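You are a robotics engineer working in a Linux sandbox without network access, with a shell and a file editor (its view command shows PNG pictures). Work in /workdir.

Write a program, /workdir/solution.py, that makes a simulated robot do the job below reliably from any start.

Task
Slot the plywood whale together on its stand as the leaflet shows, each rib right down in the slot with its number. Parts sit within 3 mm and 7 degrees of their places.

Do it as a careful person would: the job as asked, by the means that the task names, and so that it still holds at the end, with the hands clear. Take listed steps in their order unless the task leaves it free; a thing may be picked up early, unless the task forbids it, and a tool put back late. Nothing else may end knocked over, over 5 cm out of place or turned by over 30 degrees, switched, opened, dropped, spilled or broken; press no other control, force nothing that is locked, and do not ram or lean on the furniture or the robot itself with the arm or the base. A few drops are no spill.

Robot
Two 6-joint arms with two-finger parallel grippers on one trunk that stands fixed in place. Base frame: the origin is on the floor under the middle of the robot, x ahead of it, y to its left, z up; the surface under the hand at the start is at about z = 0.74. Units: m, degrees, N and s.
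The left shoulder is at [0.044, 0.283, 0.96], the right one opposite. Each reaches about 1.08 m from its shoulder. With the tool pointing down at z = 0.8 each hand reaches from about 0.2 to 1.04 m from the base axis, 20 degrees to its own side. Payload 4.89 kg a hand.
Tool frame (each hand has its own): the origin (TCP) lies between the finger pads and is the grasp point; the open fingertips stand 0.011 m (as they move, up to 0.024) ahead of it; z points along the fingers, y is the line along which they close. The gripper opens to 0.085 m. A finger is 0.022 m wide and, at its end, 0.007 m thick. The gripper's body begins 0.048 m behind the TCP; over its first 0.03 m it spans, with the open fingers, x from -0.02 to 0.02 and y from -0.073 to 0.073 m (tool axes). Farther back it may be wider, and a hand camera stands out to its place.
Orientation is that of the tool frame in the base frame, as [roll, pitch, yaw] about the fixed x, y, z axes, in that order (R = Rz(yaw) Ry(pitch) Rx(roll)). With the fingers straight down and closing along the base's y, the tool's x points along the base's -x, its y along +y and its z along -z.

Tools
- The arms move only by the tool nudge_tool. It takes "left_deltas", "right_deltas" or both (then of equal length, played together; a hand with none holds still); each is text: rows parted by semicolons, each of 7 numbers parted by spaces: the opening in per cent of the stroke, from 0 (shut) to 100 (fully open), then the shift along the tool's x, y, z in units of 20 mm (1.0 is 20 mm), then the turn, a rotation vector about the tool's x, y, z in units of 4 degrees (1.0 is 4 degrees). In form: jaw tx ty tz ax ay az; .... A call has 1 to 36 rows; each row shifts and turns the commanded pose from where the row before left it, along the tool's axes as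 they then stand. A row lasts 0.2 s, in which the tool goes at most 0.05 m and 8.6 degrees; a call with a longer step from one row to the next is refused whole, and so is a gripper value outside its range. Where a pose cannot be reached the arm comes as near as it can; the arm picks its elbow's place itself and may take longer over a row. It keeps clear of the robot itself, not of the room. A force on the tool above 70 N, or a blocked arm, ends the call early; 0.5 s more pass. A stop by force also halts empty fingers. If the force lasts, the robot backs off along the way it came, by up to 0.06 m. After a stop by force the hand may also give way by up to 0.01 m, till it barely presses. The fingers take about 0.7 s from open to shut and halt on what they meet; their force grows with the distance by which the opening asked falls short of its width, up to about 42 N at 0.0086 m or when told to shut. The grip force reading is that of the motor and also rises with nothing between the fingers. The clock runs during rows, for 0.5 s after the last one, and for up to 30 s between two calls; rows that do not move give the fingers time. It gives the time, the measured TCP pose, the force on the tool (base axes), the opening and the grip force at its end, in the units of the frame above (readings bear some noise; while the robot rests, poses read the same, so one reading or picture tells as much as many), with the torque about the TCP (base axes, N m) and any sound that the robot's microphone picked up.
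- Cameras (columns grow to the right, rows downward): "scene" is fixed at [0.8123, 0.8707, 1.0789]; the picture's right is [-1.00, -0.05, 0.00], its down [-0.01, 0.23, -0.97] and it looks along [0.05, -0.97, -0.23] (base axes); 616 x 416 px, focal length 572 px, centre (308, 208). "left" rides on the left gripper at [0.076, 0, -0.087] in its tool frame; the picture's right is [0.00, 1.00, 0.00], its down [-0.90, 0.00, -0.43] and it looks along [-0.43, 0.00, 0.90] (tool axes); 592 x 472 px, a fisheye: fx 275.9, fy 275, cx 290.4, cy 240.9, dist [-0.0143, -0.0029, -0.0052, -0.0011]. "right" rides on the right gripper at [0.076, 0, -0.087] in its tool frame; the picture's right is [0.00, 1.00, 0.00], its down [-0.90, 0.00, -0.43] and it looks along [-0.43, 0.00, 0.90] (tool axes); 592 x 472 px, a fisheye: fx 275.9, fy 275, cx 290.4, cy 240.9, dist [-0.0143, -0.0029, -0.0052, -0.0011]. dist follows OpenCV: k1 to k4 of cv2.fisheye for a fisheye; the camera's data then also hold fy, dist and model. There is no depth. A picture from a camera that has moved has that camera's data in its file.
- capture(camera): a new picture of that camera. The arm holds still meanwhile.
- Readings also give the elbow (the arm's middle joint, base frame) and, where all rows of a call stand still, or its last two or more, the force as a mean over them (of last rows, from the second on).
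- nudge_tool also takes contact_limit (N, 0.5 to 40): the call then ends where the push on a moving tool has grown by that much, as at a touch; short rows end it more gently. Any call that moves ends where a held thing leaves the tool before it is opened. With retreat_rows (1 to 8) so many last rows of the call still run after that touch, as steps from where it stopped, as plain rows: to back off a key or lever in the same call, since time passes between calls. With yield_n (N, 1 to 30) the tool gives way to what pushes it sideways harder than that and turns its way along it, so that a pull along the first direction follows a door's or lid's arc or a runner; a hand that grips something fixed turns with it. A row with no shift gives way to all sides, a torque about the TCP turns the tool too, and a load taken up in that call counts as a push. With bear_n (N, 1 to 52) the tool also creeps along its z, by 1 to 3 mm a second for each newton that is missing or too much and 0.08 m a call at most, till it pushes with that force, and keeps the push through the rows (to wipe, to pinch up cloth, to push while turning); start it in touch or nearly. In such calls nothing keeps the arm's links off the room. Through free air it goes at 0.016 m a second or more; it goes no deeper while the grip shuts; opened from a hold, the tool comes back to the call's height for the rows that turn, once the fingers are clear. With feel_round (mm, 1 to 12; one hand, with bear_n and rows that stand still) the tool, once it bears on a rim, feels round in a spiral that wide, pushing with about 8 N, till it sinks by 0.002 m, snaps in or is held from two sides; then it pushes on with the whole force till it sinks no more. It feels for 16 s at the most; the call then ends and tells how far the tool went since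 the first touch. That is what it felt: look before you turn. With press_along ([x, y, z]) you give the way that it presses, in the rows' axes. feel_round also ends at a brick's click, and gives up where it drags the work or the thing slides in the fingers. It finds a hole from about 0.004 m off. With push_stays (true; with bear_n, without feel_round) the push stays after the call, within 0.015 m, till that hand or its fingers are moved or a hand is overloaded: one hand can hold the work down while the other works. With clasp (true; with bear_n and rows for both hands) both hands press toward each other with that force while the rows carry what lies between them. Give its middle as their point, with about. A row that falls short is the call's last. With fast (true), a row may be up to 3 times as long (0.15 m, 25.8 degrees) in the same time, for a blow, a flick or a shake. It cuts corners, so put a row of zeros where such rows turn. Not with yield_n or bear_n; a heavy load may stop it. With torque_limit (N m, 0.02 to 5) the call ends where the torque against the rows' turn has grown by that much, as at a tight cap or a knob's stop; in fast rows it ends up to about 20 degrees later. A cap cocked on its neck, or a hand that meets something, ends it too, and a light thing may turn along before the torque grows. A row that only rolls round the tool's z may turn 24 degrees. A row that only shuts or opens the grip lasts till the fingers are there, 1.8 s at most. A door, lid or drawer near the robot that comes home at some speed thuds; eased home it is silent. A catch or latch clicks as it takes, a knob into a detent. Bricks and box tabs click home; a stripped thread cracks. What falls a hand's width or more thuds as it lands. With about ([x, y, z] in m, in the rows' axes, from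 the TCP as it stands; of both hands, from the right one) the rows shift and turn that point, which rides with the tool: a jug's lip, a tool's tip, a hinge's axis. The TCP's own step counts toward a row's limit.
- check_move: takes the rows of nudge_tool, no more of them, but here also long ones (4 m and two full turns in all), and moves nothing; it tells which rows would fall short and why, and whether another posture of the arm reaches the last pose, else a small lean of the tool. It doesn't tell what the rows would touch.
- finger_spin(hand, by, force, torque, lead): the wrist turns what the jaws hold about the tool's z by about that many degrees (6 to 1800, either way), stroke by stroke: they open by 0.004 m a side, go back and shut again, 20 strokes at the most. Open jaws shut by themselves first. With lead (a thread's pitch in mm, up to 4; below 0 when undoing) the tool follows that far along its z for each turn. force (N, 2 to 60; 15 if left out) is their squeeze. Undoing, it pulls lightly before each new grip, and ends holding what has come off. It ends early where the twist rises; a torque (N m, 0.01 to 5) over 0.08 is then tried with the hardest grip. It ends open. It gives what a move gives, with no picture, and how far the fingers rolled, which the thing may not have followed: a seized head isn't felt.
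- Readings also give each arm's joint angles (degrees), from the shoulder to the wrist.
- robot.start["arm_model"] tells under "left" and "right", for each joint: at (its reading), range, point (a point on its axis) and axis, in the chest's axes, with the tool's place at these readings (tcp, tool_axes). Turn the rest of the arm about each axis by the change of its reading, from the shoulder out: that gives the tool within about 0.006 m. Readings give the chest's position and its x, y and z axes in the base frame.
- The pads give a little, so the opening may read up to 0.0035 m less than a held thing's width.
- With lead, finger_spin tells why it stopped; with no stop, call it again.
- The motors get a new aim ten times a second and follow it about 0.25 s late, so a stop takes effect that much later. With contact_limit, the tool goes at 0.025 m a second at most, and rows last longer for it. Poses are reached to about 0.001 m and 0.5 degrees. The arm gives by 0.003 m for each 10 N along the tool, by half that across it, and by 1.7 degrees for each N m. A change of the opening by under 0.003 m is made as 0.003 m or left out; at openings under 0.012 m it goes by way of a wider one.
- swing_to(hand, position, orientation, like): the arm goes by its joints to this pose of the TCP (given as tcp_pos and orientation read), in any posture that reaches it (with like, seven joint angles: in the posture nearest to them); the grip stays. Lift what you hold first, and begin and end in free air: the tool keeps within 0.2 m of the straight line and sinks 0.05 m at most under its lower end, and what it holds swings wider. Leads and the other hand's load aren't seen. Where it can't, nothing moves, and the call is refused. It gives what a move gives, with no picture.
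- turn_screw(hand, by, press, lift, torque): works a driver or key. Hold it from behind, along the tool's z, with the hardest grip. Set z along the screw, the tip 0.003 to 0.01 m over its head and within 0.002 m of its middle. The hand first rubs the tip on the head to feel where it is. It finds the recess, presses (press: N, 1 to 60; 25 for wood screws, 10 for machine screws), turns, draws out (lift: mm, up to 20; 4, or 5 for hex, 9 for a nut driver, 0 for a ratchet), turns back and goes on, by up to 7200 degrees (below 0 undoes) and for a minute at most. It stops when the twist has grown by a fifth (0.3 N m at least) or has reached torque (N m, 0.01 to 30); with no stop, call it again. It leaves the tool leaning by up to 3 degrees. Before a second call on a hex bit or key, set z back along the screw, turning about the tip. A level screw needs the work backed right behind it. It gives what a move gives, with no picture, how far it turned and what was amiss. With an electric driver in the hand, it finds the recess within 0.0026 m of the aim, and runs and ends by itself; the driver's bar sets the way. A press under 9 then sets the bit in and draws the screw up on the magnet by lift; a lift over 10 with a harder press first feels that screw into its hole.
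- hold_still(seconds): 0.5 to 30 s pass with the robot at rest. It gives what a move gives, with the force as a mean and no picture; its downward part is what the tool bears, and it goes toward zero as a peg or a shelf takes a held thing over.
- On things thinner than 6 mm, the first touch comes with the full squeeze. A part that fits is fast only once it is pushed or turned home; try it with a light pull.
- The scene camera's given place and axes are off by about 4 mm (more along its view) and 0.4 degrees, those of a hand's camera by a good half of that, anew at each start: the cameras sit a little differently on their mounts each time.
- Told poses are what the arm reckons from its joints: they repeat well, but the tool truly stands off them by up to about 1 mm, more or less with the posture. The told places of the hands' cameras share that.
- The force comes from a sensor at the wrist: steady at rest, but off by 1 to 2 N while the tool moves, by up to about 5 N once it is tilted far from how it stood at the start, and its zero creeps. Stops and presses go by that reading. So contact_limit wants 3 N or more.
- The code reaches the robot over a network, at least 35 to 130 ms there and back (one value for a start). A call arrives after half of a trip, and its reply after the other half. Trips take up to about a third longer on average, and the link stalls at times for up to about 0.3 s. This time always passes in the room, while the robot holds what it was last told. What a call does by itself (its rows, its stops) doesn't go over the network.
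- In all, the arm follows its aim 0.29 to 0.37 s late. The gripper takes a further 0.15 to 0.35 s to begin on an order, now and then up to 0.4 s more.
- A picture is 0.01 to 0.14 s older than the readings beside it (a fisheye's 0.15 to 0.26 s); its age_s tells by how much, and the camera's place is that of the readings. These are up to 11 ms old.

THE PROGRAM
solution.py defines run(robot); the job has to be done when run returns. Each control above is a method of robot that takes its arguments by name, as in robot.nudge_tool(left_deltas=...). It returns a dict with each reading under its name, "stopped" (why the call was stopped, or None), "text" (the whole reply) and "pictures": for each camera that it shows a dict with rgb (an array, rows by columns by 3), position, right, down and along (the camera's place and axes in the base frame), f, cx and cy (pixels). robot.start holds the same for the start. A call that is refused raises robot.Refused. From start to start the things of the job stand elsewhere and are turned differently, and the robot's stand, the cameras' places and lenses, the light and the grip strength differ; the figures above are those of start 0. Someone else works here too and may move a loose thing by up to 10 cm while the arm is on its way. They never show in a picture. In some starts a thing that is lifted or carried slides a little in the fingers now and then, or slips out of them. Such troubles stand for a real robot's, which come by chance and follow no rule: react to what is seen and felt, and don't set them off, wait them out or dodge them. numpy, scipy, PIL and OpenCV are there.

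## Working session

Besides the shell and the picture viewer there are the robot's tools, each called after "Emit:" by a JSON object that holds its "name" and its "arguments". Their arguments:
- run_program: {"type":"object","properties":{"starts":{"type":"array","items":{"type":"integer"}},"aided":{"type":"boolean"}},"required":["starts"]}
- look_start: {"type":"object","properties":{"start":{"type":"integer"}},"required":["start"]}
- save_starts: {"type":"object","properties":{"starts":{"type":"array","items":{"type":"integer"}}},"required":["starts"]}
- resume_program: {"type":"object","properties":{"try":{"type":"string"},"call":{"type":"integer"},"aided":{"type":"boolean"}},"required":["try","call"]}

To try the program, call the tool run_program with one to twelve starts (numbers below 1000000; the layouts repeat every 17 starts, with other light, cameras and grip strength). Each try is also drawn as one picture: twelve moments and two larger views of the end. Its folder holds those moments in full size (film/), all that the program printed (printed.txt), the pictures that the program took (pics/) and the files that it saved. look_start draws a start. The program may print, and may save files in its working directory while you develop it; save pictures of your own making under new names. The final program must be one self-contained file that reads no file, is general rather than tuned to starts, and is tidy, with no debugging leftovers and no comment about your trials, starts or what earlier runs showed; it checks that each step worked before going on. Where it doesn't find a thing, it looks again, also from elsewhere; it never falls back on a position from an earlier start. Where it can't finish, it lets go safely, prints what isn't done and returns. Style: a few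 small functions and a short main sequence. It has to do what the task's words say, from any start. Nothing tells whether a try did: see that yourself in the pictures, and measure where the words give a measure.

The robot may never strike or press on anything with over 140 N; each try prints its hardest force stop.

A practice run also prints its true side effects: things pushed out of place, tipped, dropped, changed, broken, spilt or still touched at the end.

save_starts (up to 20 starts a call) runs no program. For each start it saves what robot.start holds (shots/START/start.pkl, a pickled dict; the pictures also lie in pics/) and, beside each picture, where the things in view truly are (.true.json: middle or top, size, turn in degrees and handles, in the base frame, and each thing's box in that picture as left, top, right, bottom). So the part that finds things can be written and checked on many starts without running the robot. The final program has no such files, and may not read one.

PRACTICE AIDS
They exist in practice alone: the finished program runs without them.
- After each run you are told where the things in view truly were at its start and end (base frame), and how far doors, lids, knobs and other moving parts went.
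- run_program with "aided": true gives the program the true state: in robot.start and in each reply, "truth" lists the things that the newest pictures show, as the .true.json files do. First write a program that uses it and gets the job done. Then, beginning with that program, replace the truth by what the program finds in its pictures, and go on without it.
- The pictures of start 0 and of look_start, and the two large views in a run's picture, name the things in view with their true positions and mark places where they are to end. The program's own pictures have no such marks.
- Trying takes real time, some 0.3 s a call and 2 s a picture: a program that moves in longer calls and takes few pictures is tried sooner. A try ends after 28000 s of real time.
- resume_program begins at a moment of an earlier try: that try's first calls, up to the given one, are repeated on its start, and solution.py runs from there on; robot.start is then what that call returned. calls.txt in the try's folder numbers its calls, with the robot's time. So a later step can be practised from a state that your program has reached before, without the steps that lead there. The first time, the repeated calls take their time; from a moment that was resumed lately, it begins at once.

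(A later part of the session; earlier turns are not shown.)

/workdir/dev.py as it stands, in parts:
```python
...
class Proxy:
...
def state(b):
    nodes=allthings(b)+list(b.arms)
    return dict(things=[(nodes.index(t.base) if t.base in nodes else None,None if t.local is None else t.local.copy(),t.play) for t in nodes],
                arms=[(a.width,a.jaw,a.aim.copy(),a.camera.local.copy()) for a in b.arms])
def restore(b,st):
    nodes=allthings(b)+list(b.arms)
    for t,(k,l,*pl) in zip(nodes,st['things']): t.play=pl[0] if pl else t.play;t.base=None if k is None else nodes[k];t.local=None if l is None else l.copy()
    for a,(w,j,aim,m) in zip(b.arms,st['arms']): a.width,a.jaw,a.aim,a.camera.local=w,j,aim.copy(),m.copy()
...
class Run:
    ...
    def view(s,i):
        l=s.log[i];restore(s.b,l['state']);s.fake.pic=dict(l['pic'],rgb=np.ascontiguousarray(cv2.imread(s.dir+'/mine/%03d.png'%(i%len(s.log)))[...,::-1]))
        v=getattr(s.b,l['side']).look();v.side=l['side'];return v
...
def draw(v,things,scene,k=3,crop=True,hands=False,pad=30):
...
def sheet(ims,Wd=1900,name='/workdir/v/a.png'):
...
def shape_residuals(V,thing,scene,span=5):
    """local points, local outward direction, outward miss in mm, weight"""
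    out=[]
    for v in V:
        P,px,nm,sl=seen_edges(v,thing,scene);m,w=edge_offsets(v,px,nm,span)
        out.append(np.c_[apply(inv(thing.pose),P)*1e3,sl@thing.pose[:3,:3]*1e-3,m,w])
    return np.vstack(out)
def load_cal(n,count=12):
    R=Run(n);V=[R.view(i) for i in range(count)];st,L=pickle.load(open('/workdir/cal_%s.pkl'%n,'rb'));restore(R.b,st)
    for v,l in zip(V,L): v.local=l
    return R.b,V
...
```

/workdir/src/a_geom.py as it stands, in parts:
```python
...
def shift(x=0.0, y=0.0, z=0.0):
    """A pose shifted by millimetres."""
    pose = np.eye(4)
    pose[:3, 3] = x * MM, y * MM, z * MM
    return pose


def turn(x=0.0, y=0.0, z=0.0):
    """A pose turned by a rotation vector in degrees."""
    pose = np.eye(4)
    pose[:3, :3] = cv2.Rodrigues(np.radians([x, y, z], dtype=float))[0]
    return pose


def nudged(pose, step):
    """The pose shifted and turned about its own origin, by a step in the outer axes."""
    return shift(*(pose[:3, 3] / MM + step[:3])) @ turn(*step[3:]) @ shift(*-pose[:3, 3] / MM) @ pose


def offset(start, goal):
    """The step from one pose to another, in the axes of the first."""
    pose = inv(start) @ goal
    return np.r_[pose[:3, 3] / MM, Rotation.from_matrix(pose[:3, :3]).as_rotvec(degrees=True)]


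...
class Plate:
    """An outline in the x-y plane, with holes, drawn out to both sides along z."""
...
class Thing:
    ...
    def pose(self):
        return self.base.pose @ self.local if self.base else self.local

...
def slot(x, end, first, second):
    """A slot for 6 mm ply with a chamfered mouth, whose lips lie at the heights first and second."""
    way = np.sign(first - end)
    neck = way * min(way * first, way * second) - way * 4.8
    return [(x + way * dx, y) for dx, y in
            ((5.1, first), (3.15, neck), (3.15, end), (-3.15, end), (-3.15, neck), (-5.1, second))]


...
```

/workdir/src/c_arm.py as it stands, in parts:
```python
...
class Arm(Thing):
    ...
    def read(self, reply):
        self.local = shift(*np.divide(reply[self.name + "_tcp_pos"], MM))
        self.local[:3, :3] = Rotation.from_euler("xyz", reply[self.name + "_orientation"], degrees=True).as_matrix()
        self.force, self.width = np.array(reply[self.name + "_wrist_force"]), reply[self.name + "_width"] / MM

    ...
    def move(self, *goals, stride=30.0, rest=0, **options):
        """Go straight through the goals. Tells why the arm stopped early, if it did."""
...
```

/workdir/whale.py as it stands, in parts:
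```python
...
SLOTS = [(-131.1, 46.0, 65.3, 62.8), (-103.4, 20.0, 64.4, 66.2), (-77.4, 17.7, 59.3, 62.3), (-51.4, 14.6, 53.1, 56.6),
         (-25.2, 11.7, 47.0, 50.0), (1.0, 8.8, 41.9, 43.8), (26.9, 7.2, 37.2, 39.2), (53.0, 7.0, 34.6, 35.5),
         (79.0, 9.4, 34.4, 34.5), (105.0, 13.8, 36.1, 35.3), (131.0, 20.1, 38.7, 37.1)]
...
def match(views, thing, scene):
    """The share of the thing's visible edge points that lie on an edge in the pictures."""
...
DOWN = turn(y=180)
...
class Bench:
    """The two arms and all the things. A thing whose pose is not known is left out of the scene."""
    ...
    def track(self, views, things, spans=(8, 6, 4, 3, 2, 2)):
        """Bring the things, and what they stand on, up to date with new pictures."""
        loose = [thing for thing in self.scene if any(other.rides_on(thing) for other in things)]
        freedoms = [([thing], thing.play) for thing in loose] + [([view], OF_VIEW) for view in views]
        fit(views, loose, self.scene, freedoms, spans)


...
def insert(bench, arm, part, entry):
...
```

```bash
cd /workdir; cat > t3.py <<'EOF'
from dev import *
R=Run('010');b=R.b
for i in (33,35,41,43,51,59,67):
    print(i,[(t['name'][-5:],t['centre'],t['tilt'],t['foot_top_z']) for t in R.log[i]['truth'] if t['name'] in('whale spine','forked post') or (i>40 and t['size'][1]==.096)])
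R=Run('011');b=R.b;print(len(R.log))
V=[R.view(i) for i in range(len(R.log))]
b.spine.local=nudged(b.spine.local,np.array([-3,0,9,0,-1.5,0]));b.spine.play=(4,1,5,1,3,1)
b.track(V,[b.spine,*b.posts],(12,10,8,6,4,3,2,2));print(offset(b.seats[b.spine].pose,b.spine.pose),[offset(b.seats[p].local,p.local) for p in b.posts])
pickle.dump((state(b),[v.local for v in V]),open('cal_011.pkl','wb'))
sheet([draw(V[i],[b.spine,*b.posts],b.scene,2.2) for i in (0,2,3)][:2],1900)
EOF
python t3.py
```

```text
33 [(' post', [0.825, 0.028, 0.792], 0, [0.75, 0.835]), (' post', [0.813, -0.154, 0.792], 0, [0.75, 0.835]), ('spine', [0.818, -0.08, 0.893], 1, [0.838, 0.949])]
35 [(' post', [0.825, 0.029, 0.793], 2, [0.75, 0.836]), (' post', [0.813, -0.152, 0.793], 2, [0.75, 0.835]), ('spine', [0.818, -0.075, 0.859], 4, [0.795, 0.923])]
41 [(' post', [0.825, 0.029, 0.793], 2, [0.75, 0.836]), (' post', [0.813, -0.152, 0.793], 2, [0.75, 0.835]), ('spine', [0.818, -0.075, 0.859], 4, [0.795, 0.923]), ('e rib', [0.824, 0.041, 0.935], 1, [0.888, 0.983])]
43 [(' post', [0.825, 0.028, 0.792], 0, [0.75, 0.835]), (' post', [0.812, -0.154, 0.792], 0, [0.75, 0.835]), ('spine', [0.817, -0.079, 0.849], 0, [0.794, 0.904]), ('e rib', [0.826, 0.041, 0.839], 0, [0.793, 0.886])]
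51 [(' post', [0.824, 0.028, 0.792], 0, [0.75, 0.835]), (' post', [0.812, -0.153, 0.792], 0, [0.75, 0.835]), ('spine', [0.817, -0.079, 0.849], 0, [0.794, 0.904]), ('e rib', [0.825, 0.041, 0.839], 0, [0.793, 0.886])]
59 [(' post', [0.825, 0.028, 0.792], 0, [0.75, 0.835]), (' post', [0.812, -0.154, 0.792], 0, [0.75, 0.835]), ('spine', [0.817, -0.079, 0.849], 0, [0.794, 0.904]), ('e rib', [0.826, 0.041, 0.839], 0, [0.793, 0.886])]
67 [(' post', [0.825, 0.028, 0.792], 0, [0.75, 0.835]), (' post', [0.812, -0.154, 0.792], 0, [0.75, 0.835]), ('spine', [0.818, -0.079, 0.849], 0, [0.794, 0.904]), ('e rib', [0.826, 0.041, 0.839], 0, [0.793, 0.886])]
14
[-3.13  9.11 -1.82  3.3   0.12  3.03] [array([  0.52,   0.12,  -0.51,   1.54, 179.65,  -2.19]), array([ -0.05,   0.32,  -0.24,  -0.5 , 179.87,  -2.51])]
```

View /workdir/v/a.png

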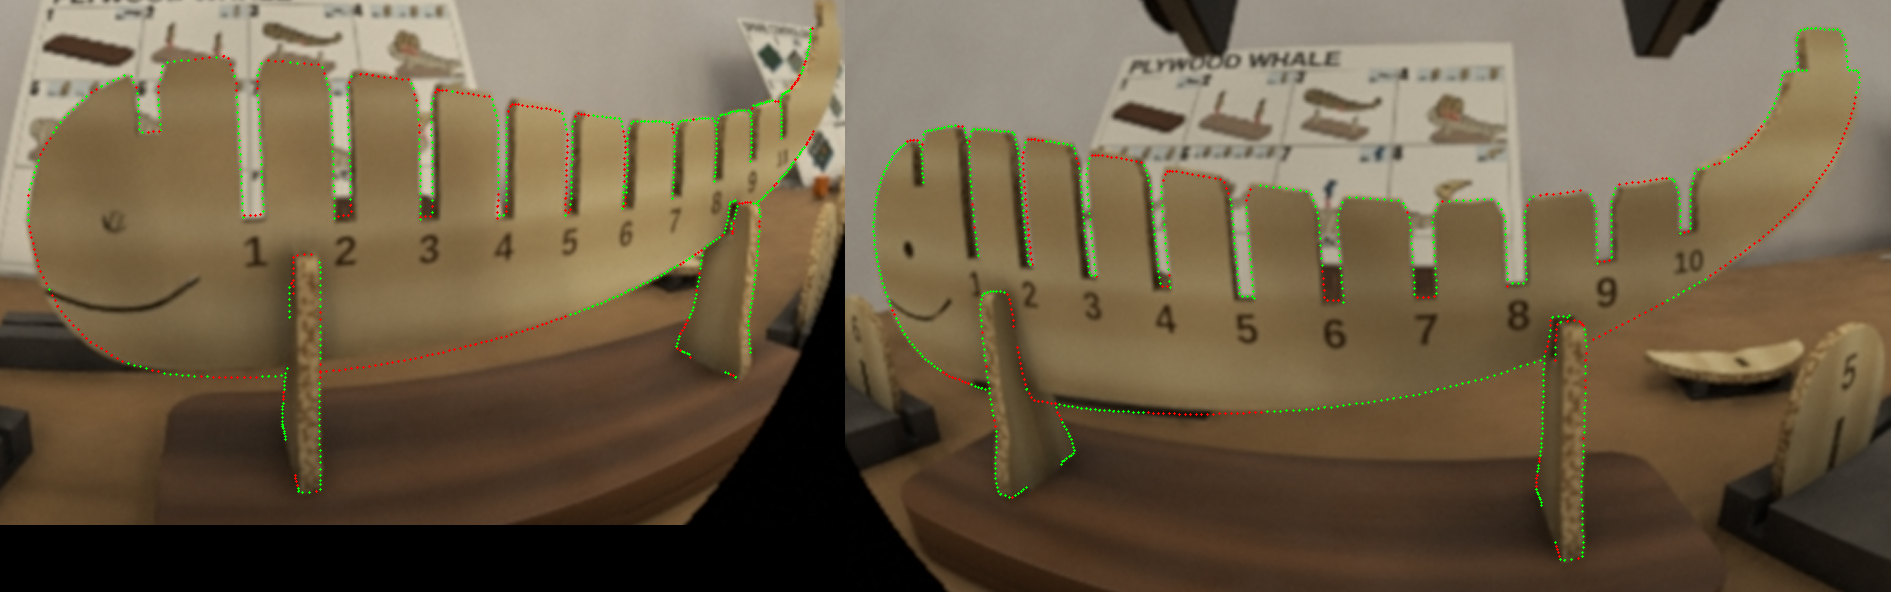

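```bash
cd /workdir; cat > solution.py <<'EOF'
import sys;sys.path.insert(0,'/workdir')
from dev import *
def run(robot):
    r=Proxy(robot);b=Bench(r);a=b.left;rng=np.random.default_rng(0)
    err=lambda g:np.r_[(a.pose-g)[:3,3]*1e3,Rotation.from_matrix((a.pose@inv(g))[:3,:3]).as_rotvec(degrees=True)]
    g0=shift(800,0,950)@turn(y=-10)@DOWN
    a.move(g0,rest=2)
    for ax in range(2):
        out=[]
        for d in [.3]*7+[-.3]*12:
            a.move(shift(*np.eye(3)[ax]*d)@a.aim);out.append(err(g0)[ax])
        print('steps',ax,np.round(out,1).tolist())
        a.move(g0)
    out=[]
    for k in range(6): a.move(rest=3);out.append(err(g0)[:3].round(1).tolist())
    print('still',out)
    for mode in 'ABC':
        for k in range(4):
            g=shift(*rng.uniform(-40,40,3))@g0;a.move(shift(z=20)@g);a.move(g,stride=5);out=[]
            for it in range(5):
                e=err(g);out.append('%.1f/%.1f/%.1f,%.2f'%(*e[:3],norm(e[3:])))
                if mode=='A': a.move(g@inv(a.pose)@a.aim,rest=1)
                if mode=='B':
                    c=g@inv(a.pose)@a.aim if it else g
                    for s in (2,-1.6,1.2,-.9,.6,-.3,0): a.aim_next=None
                    a.move(*[shift(s,s,s)@c for s in (2,-1.6,1.2,-.9,.6,-.3,0)])
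                if mode=='C':
                    g=shift(z=-3)@g;a.move(g@inv(a.pose)@a.aim,stride=1.5)
            print(mode,' '.join(out))
EOF
```

```text
(no output)
```

Emit:
{"name": "run_program", "arguments": {"starts": [3], "aided": true}}

```text
start 3: the program ran to its end; ended at 217 s after 131 calls; force stops 0; side effects: none; picture: runs/012_start3/film.png
truly, at the start (base frame, m): whale stand middle [0.763, 0.004, 0.752], turned -68.0 degrees; forked post middle [0.73, 0.352, 0.788], turned -2.0 degrees; forked post middle [0.713, -0.22, 0.788], turned -13.0 degrees; whale spine middle [0.961, -0.048, 0.798], turned -89.0 degrees; whale rib middle [0.879, 0.325, 0.793], turned -2.0 degrees; whale rib middle [0.841, -0.339, 0.791], turned -13.0 degrees; whale rib middle [0.789, -0.227, 0.788], turned -13.0 degrees; whale rib middle [0.801, 0.227, 0.785], turned -2.0 degrees; whale rib middle [0.864, -0.234, 0.782], turned -13.0 degrees; whale rib middle [0.875, 0.217, 0.778], turned -2.0 degrees; whale rib middle [0.766, -0.329, 0.775], turned -13.0 degrees; whale rib middle [0.804, 0.332, 0.771], turned -2.0 degrees; whale rib middle [0.694, -0.308, 0.768], turned -13.0 degrees; whale rib middle [0.727, 0.279, 0.764], turned -2.0 degrees; water spout middle [0.725, 0.212, 0.779], turned -2.0 degrees; tail fluke middle [0.946, -0.349, 0.757], turned -2.0 degrees
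truly, at the end (base frame, m): whale stand middle [0.763, 0.004, 0.752], turned -68.0 degrees; forked post middle [0.73, 0.352, 0.788], turned -2.0 degrees; forked post middle [0.713, -0.22, 0.788], turned -13.0 degrees; whale spine middle [0.961, -0.048, 0.798], turned -89.0 degrees; whale rib middle [0.879, 0.325, 0.793], turned -2.0 degrees; whale rib middle [0.841, -0.339, 0.791], turned -13.0 degrees; whale rib middle [0.789, -0.227, 0.788], turned -13.0 degrees; whale rib middle [0.801, 0.227, 0.785], turned -2.0 degrees; whale rib middle [0.864, -0.234, 0.782], turned -13.0 degrees; whale rib middle [0.875, 0.217, 0.778], turned -2.0 degrees; whale rib middle [0.766, -0.329, 0.775], turned -13.0 degrees; whale rib middle [0.804, 0.332, 0.771], turned -2.0 degrees; whale rib middle [0.694, -0.308, 0.768], turned -13.0 degrees; whale rib middle [0.727, 0.279, 0.764], turned -2.0 degrees; water spout middle [0.725, 0.212, 0.779], turned -2.0 degrees; tail fluke middle [0.946, -0.349, 0.757], turned -2.0 degrees
steps 0 [-0.1, 0.8, 0.8, 1.5, 1.4, 1.4, 1.4, 1.4, 1.4, 1.4, 1.4, 0.7, 0.0, 0.0, 0.0, -0.8, -0.7, -0.7, -1.4]
steps 1 [0.1, 0.1, 0.7, 0.7, 0.7, 1.7, 2.2, 2.2, 1.6, 1.6, 0.9, 1.0, -0.1, -0.1, -0.1, -0.7, -1.7, -1.6, -1.6]
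still [[0.3, 0.1, -0.1], [0.3, 0.1, -0.1], [0.3, 0.1, -0.1], [0.3, 0.1, -0.1], [0.3, 0.1, -0.1], [0.3, 0.1, -0.1]]
A 0.1/-0.1/0.7,0.10 -0.1/0.2/-0.3,0.10 -0.1/0.2/-0.3,0.40 -0.1/0.2/0.7,0.10 -0.8/-0.6/-0.5,0.10
A -0.4/-0.2/0.9,0.10 -0.5/-0.2/0.1,0.10 0.3/0.3/0.1,0.40 0.3/0.3/0.1,0.10 0.3/0.3/0.1,0.10
A -0.8/0.3/1.0,0.10 0.6/0.1/0.3,0.10 -0.1/-0.6/0.5,0.40 0.2/1.1/-0.8,0.10 -0.1/-0.6/0.2,0.10
A -0.1/0.4/1.7,0.10 -0.3/0.3/-0.7,0.10 -0.2/0.4/0.7,0.40 0.4/-0.4/-0.4,0.10 0.5/-0.3/-0.4,0.10
B -0.6/0.7/1.7,0.10 -0.8/0.6/1.5,0.10 -0.2/0.0/0.0,0.10 -0.1/0.0/-0.8,0.40 -0.1/0.2/0.9,0.10
B -1.2/0.5/1.6,0.10 -1.4/0.4/1.3,0.10 -0.2/-0.2/0.3,0.10 0.1/0.3/-0.7,0.40 -0.3/-0.1/1.0,0.10
B -1.4/0.7/1.6,0.10 -1.5/0.5/1.7,0.10 -0.3/-0.3/-0.5,0.10 -0.1/-0.0/0.2,0.40 -0.1/0.2/0.3,0.10
B -1.8/1.2/1.8,0.10 -2.1/1.0/1.2,0.10 -0.4/-0.3/0.6,0.10 -0.2/-0.2/-0.4,0.40 0.4/-0.0/0.2,0.10
C -2.8/0.1/2.1,0.10 0.6/0.1/-0.5,0.10 -0.8/0.3/0.0,0.40 0.9/0.0/-0.4,0.10 -0.7/0.1/1.0,0.10
C -3.0/0.3/2.0,0.10 0.1/-0.1/-0.5,0.10 0.4/0.3/0.1,0.40 -0.4/-0.4/0.2,0.10 0.3/0.3/0.1,0.10
C -2.8/-0.2/1.2,0.10 -0.6/0.7/0.1,0.10 -0.1/-0.2/0.6,0.40 0.6/0.4/-0.5,0.10 -0.2/-0.3/-0.4,0.10
C -2.6/0.9/1.4,0.10 -0.2/-0.8/0.3,0.10 -0.0/0.6/-0.4,0.10 0.6/-0.3/-0.0,0.40 0.3/0.5/0.1,0.10
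```

```bash
cd /workdir; cat > t3.py <<'EOF'
from dev import *
R=Run('010');b=R.b
for i in list(range(0,132,6)):
    restore(b,R.log[i]['state']);print(i,*[np.r_[(a.pose-a.aim)[:3,3]*1e3,Rotation.from_matrix((a.pose@inv(a.aim))[:3,:3]).as_rotvec(degrees=True)].round(1) for a in b.arms])
EOF
python t3.py
cat > solution.py <<'EOF'
import sys;sys.path.insert(0,'/workdir')
from dev import *
def run(robot):
    r=Proxy(robot);b=Bench(r);a=b.left
    g0=shift(800,0,950)@turn(y=-10)@DOWN
    a.move(g0,rest=2)
    def raw(row,n,tag):
        p=a.pose;o=r.nudge_tool(left_deltas=';'.join(['100 '+row]*n));a.read(o);print(tag,offset(p,a.pose).round(2),o['left_joint angles'])
    raw('0.004 0 0 0 0 0',30,'x 2.4');raw('-0.014 0 0 0 0 0',30,'x -8.4');raw('0 0.026 0 0 0 0',30,'y 15.6');raw('0 0 0 0 0 0.004',30,'rz .48');raw('0 0 0 0 0 0.014',30,'rz 1.68')
    for k in range(6): raw('0 0 0 0 0 0.04',1,'rz .16')
    for k in range(6): raw('0 0 0 0 0.04 0',1,'ry .16')
    for k in range(8): raw('0 0 0.015 0 0 0',1,'z .3')
    print(r.last['text'])
EOF
```

```text
0 [ 0.4  0.1  0.2 -0.  -0.1 -0.1] [-0.1 -0.2 -0.6 -0.  -0.1 -0.1]
6 [-0.1  0.3  0.5 -0.3 -0.   0.1] [-0.3 -0.4  0.1  0.1 -0.1  0.1]
12 [-0.2  0.5  0.6 -0.1  0.  -0.2] [ 0.1 -0.3 -0.3 -0.   0.1  0.1]
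18 [ 0.1  0.1  0.5 -0.2 -0.  -0.3] [ 0.4 -0.3  0.4 -0.1  0.1  0. ]
24 [-0.8  0.   0.5  0.  -0.1 -0.5] [ 0.4 -0.1  0.6 -0.2  0.2  0.5]
30 [-0.1 -0.1  0.9 -0.  -0.  -0.2] [ 0.  -0.6  0.4 -0.2  0.4  0.1]
36 [-1.2 -0.5 -0.1  0.3 -0.1  0.3] [ 0.  -0.6  2.6 -0.2  0.4  0.3]
42 [ 0.4  0.1 -0.1 -0.  -0.  -0. ] [-0.8  0.3 -0.8 -0.4  0.6  0.2]
48 [-0.4  0.4 -0.2 -0.2  0.2  0.1] [-1.4 -0.6 -0.5 -0.2  0.6  0.3]
54 [-0.2  0.3  0.4  0.1  0.4  0. ] [-0.4  1.3  0.5  0.4  0.   0.2]
60 [-0.4  0.4  0.2 -0.2  0.2  0.1] [-0.5 -0.6 -1.9  0.2 -0.1  0.1]
66 [ 0.8 -0.3  1.6  0.2  0.   0.2] [-0.3 -0.5  0.4  0.1  0.2  0.2]
72 [ 0.7 -0.8  1.2  0.1  0.1  0.1] [ 0.1 -0.1  0.5  0.3  0.  -0.4]
78 [ 0.1 -0.7  1.9  0.   0.2 -0.2] [ 0.9 -1.3  0.2  0.1  0.2 -0.2]
84 [ 1.4  0.2  2.2  0.1  0.1 -0.2] [ 0.7 -1.3 -1.6  0.3 -0.  -0. ]
90 [ 0.2  0.   1.4 -0.1  0.2 -0.2] [-0.3 -0.7  0.2  0.1 -0.1  0.1]
96 [-0.6  0.5  1.8 -0.3  0.1 -0.2] [-0.2 -0.3 -0.1 -0.1 -0.3  0.2]
102 [-0.4  0.2  1.6  0.1  0.2 -0. ] [ 0.3 -1.   0.5  0.4 -0.3  0.2]
108 [ 0.4  0.1  0.9 -0.   0.3 -0.1] [-0.7 -2.2 -1.5  0.2 -0.1  0.1]
114 [-0.6  1.7  2.3 -0.3  0.2 -0.3] [-1.  -2.5 -0.2  0.1 -0.3  0.1]
120 [ 0.3  0.6  2.2  0.   0.  -0.3] [-1.4 -1.9  0.1  0.1 -0.3  0.1]
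126 [-1.9  0.5  2.4 -0.   0.1 -0.5] [-0.2 -1.9  0.   0.1 -0.2  0.1]
```

Emit:
{"name": "run_program", "arguments": {"starts": [3], "aided": true}}

```text
start 3: the program ran to its end; ended at 55 s after 26 calls; force stops 0; side effects: none; picture: runs/013_start3/film.png
truly, at the start (base frame, m): whale stand middle [0.763, 0.004, 0.752], turned -68.0 degrees; forked post middle [0.73, 0.352, 0.788], turned -2.0 degrees; forked post middle [0.713, -0.22, 0.788], turned -13.0 degrees; whale spine middle [0.961, -0.048, 0.798], turned -89.0 degrees; whale rib middle [0.879, 0.325, 0.793], turned -2.0 degrees; whale rib middle [0.841, -0.339, 0.791], turned -13.0 degrees; whale rib middle [0.789, -0.227, 0.788], turned -13.0 degrees; whale rib middle [0.801, 0.227, 0.785], turned -2.0 degrees; whale rib middle [0.864, -0.234, 0.782], turned -13.0 degrees; whale rib middle [0.875, 0.217, 0.778], turned -2.0 degrees; whale rib middle [0.766, -0.329, 0.775], turned -13.0 degrees; whale rib middle [0.804, 0.332, 0.771], turned -2.0 degrees; whale rib middle [0.694, -0.308, 0.768], turned -13.0 degrees; whale rib middle [0.727, 0.279, 0.764], turned -2.0 degrees; water spout middle [0.725, 0.212, 0.779], turned -2.0 degrees; tail fluke middle [0.946, -0.349, 0.757], turned -2.0 degrees
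truly, at the end (base frame, m): whale stand middle [0.763, 0.004, 0.752], turned -68.0 degrees; forked post middle [0.73, 0.352, 0.788], turned -2.0 degrees; forked post middle [0.713, -0.22, 0.788], turned -13.0 degrees; whale spine middle [0.961, -0.048, 0.798], turned -89.0 degrees; whale rib middle [0.879, 0.325, 0.793], turned -2.0 degrees; whale rib middle [0.841, -0.339, 0.791], turned -13.0 degrees; whale rib middle [0.789, -0.227, 0.788], turned -13.0 degrees; whale rib middle [0.801, 0.227, 0.785], turned -2.0 degrees; whale rib middle [0.864, -0.234, 0.782], turned -13.0 degrees; whale rib middle [0.875, 0.217, 0.778], turned -2.0 degrees; whale rib middle [0.766, -0.329, 0.775], turned -13.0 degrees; whale rib middle [0.804, 0.332, 0.771], turned -2.0 degrees; whale rib middle [0.694, -0.308, 0.768], turned -13.0 degrees; whale rib middle [0.727, 0.279, 0.764], turned -2.0 degrees; water spout middle [0.725, 0.212, 0.779], turned -2.0 degrees; tail fluke middle [0.946, -0.349, 0.757], turned -2.0 degrees

rz 1.68 [ 0.02 -0.2   0.1  -0.32 -0.11  2.17] [20.5, 48.4, 0.0, 51.8, 109.4, 93.7, 17.7]
rz .16 [-0.02  0.   -0.1  -0.    0.    0.  ] [20.5, 48.4, 0.0, 51.8, 109.4, 93.7, 17.7]
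rz .16 [ 0.  0.  0. -0.  0.  0.] [20.5, 48.4, 0.0, 51.8, 109.4, 93.7, 17.7]
rz .16 [ 0.1  -0.   -0.02  0.09 -0.01  0.49] [20.5, 48.3, 0.0, 51.9, 109.5, 93.6, 17.2]
rz .16 [ 0.  0.  0.  0.  0. -0.] [20.5, 48.3, 0.0, 51.9, 109.5, 93.7, 17.2]
rz .16 [ 0.  0.  0.  0.  0. -0.] [20.5, 48.3, 0.0, 51.9, 109.5, 93.7, 17.2]
rz .16 [ 0.    0.    0.    0.09 -0.01  0.49] [20.5, 48.3, 0.0, 51.9, 109.6, 93.6, 16.7]
ry .16 [-0.  0. -0.  0.  0.  0.] [20.5, 48.3, 0.0, 51.9, 109.6, 93.6, 16.7]
ry .16 [-0.  0. -0.  0.  0.  0.] [20.5, 48.3, 0.0, 51.9, 109.6, 93.6, 16.7]
ry .16 [-0.1   0.01  0.02  0.28  0.4  -0.09] [20.3, 48.4, 0.0, 51.6, 109.1, 93.1, 16.6]
ry .16 [ 0.93  0.64 -0.15 -0.28  0.4   0.1 ] [20.4, 48.5, 0.0, 51.2, 108.4, 93.4, 16.6]
ry .16 [ 0.02 -0.    0.1   0.   -0.1  -0.  ] [20.4, 48.5, 0.0, 51.2, 108.4, 93.4, 16.6]
ry .16 [-0.02  0.   -0.1  -0.   -0.   -0.  ] [20.4, 48.5, 0.0, 51.2, 108.4, 93.4, 16.6]
z .3 [ 0.  0.  0. -0. -0. -0.] [20.4, 48.5, 0.0, 51.2, 108.4, 93.4, 16.6]
z .3 [ 0.  0.  0. -0. -0. -0.] [20.4, 48.5, 0.0, 51.2, 108.4, 93.4, 16.6]
z .3 [-0.46 -0.78  1.18 -0.   -0.   -0.  ] [20.4, 48.7, 0.0, 51.0, 108.4, 93.4, 16.7]
z .3 [-0.02  0.   -0.1  -0.   -0.   -0.  ] [20.4, 48.7, 0.0, 51.0, 108.4, 93.4, 16.7]
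z .3 [ 0.02 -0.    0.1  -0.   -0.   -0.  ] [20.4, 48.7, 0.0, 51.0, 108.4, 93.4, 16.7]
z .3 [-0.02  0.   -0.1  -0.   -0.   -0.  ] [20.4, 48.7, 0.0, 51.0, 108.4, 93.4, 16.7]
z .3 [ 0.09 -0.11  1.2  -0.   -0.   -0.  ] [20.4, 48.8, 0.0, 51.1, 108.5, 93.4, 16.7]
z .3 [-0.02  0.   -0.1  -0.   -0.   -0.  ] [20.4, 48.8, 0.0, 51.1, 108.5, 93.4, 16.7]
clock: 54.8
left_tcp_pos: [0.8064, 0.0145, 0.949]
left_orientation: [179.3, 9.3, 176.4]
left_wrist_force: [0.8, 0.2, 0.0]
left_moment: [0.01, 0.11, 0.0]
left_width: 0.0853
left_grip_force: 0.0
left_joint angles: [20.4, 48.8, 0.0, 51.1, 108.5, 93.4, 16.7]
left_elbow: [0.3571, 0.3022, 1.2399]
right_tcp_pos: [0.5951, -0.3129, 1.0928]
right_orientation: [-179.9, 0.1, -179.9]
right_wrist_force: [-1.1, 0.0, 0.1]
right_moment: [0.0, -0.16, 0.01]
right_width: 0.0853
right_grip_force: 0.1
right_joint angles: [-2.9, 5.4, 0.0, 91.8, 97.2, 90.1, -3.0]
right_elbow: [0.1001, -0.4151, 1.3828]
left joints allow a turn about the tool's z of: [190.0, -150.0]
chest position: [0.0002, -0.0, 0.96]
chest axes: [[1.0, 0.0, 0.0], [0.0, 1.0, 0.0], [0.0, 0.0, 1.0]]
```

```bash
cd /workdir; head -4 runs/013_start3/printed.txt
```

```text
x 2.4 [ 2.62  0.5  -0.66  0.    0.    0.  ] [21.6, 48.2, 0.0, 52.2, 109.6, 93.7, 21.4]
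x -8.4 [-9.37 -0.12  0.42  0.    0.    0.  ] [21.4, 49.6, 0.0, 49.5, 108.3, 93.6, 21.2]
y 15.6 [ 0.54 14.1   0.31  0.    0.    0.  ] [20.5, 48.2, 0.0, 52.0, 109.5, 93.5, 20.3]
rz .48 [-0.89  0.8   0.15  0.09 -0.    0.49] [20.4, 48.3, 0.0, 51.9, 109.5, 93.4, 19.7]
```

```bash
cd /workdir; cat > shape.py <<'EOF'
from dev import *
def residual_rows(A,loop):
    """rows of a linear system for the vertex displacements of one loop"""
    loop=np.array(loop,float);S=np.roll(loop,-1,0)-loop;P=A[:,:2]
    u=(((P[:,None]-loop)*S).sum(2)/(S*S).sum(1)).clip(0,1);d=norm(P[:,None]-loop-u[...,None]*S,axis=2);k=d.argmin(1);i=np.arange(len(P));u=u[i,k]
    J=np.zeros((len(P),len(loop),2));ok=d[i,k]<.05
    J[i,k]+=(1-u)[:,None]*A[:,3:5];J[i,(k+1)%len(loop)]+=u[:,None]*A[:,3:5]
    return (J*ok[:,None,None]).reshape(len(P),-1)
def refine(f,p,A,sig):
    p=np.array(p,float);L=np.array(f(p));D=np.array([(np.array(f(p+e*1e-4))-L).ravel()/1e-4 for e in np.eye(len(p))]).T
    J=residual_rows(A,L)@D;r,w=A[:,6],A[:,7];x=np.zeros(len(p))
    for _ in range(8):
        W_=w/(1+((r-J@x)/.8)**2)**2;x=np.linalg.solve(J.T*W_@J+np.diag(1/np.square(sig*np.ones(len(p)))),J.T*W_@r)
    return p+x
if __name__=='__main__':
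    b,V=load_cal('011',14);b.spine.play=(2,1,2,1,1,1)
    HEAD=[(-145.8,58.8),(-155.4,51.2),(-162.9,40.8),(-166.8,30.6),(-167.9,21.5),(-166.1,7.6),(-161.5,-5.2),(-153.9,-15.8),(-143.5,-23.2),(-131.2,-27),(-111.1,-28.5)]
    BELLY=[(-61,-28.9),(-21,-27),(18.8,-24.2),(48.7,-20.6),(68.5,-17.1)]
    TAIL=[(117.7,-1.5),(137.3,6.5),(156.8,16.5),(174.3,27.5),(187.7,40.2),(196,52.6),(201.4,64.9)]
    BACK=[(171.2,67.8),(168.6,60.2),(163,52.9),(155.3,45.5),(145.6,40.5)]
    p=np.r_[np.ravel(HEAD),np.ravel(BELLY),np.ravel(TAIL),np.ravel(BACK),np.ravel(SLOTS),[-91,0,-29,-29,91,0,-12.7,-9.7],[187.1,67.8,81.6,9]]
    def parts(p): return [x for x in np.split(p,np.cumsum([22,10,14,10,44,8]))]
    def f(p):
        h,be,t,ba,sl,n,te=parts(p);x,y,top,hw=te
        return [*h.reshape(-1,2),*slot(*n[:4]),*be.reshape(-1,2),*slot(*n[4:]),*t.reshape(-1,2),(t[-2],y),(x+hw,y),(x+hw,top-4),(x+hw-2,top),(x-hw+2,top),(x-hw,top-4),(x-hw,y),(ba[0],y),*ba.reshape(-1,2)[1:],*[q for c in sl.reshape(-1,4)[::-1] for q in slot(*c)]]
    for it in range(5):
        b.spine.plate=Plate(f(p),spacing=1);b.track(V,[b.spine,*b.posts],(3,2,2))
        p=refine(f,p,shape_residuals(V,b.spine,b.scene,3),.7);print(match(V,b.spine,b.scene))
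    for x in parts(p): print(x.round(1).tolist())
    pickle.dump(p,open('spine.pkl','wb'))
    sheet([draw(V[i],[b.spine],b.scene,2.2) for i in (0,2)],1900)
EOF
python shape.py
```

```text
0.7115666
0.81574696
0.82527286
0.82658213
0.82783276
[-145.6, 58.4, -155.4, 51.3, -163.0, 41.3, -166.0, 30.7, -168.4, 21.0, -166.9, 6.5, -163.1, -6.0, -154.1, -17.3, -144.9, -23.1, -130.5, -26.2, -110.5, -26.4]
[-61.1, -26.7, -20.7, -27.0, 19.0, -25.0, 48.4, -21.2, 68.9, -16.9]
[117.5, -1.9, 138.3, 6.4, 156.9, 14.9, 175.9, 26.6, 188.5, 38.3, 198.1, 51.7, 201.6, 65.3]
[172.1, 67.8, 168.4, 59.3, 163.3, 52.6, 154.9, 46.7, 144.9, 41.9]
[-131.2, 45.4, 65.4, 62.4, -103.4, 19.4, 64.7, 65.9, -77.2, 17.6, 60.2, 61.8, -51.1, 14.6, 54.9, 56.8, -25.2, 11.3, 48.7, 51.0, 0.8, 9.0, 42.6, 44.8, 26.8, 7.2, 37.8, 39.3, 52.8, 7.5, 34.7, 35.7, 78.7, 10.0, 34.2, 34.5, 104.9, 14.6, 35.4, 35.0, 131.0, 20.8, 38.5, 37.4]
[-91.0, 1.1, -26.4, -26.4, 91.6, -0.2, -12.1, -9.2]
[187.1, 68.0, 81.9, 9.0]
```

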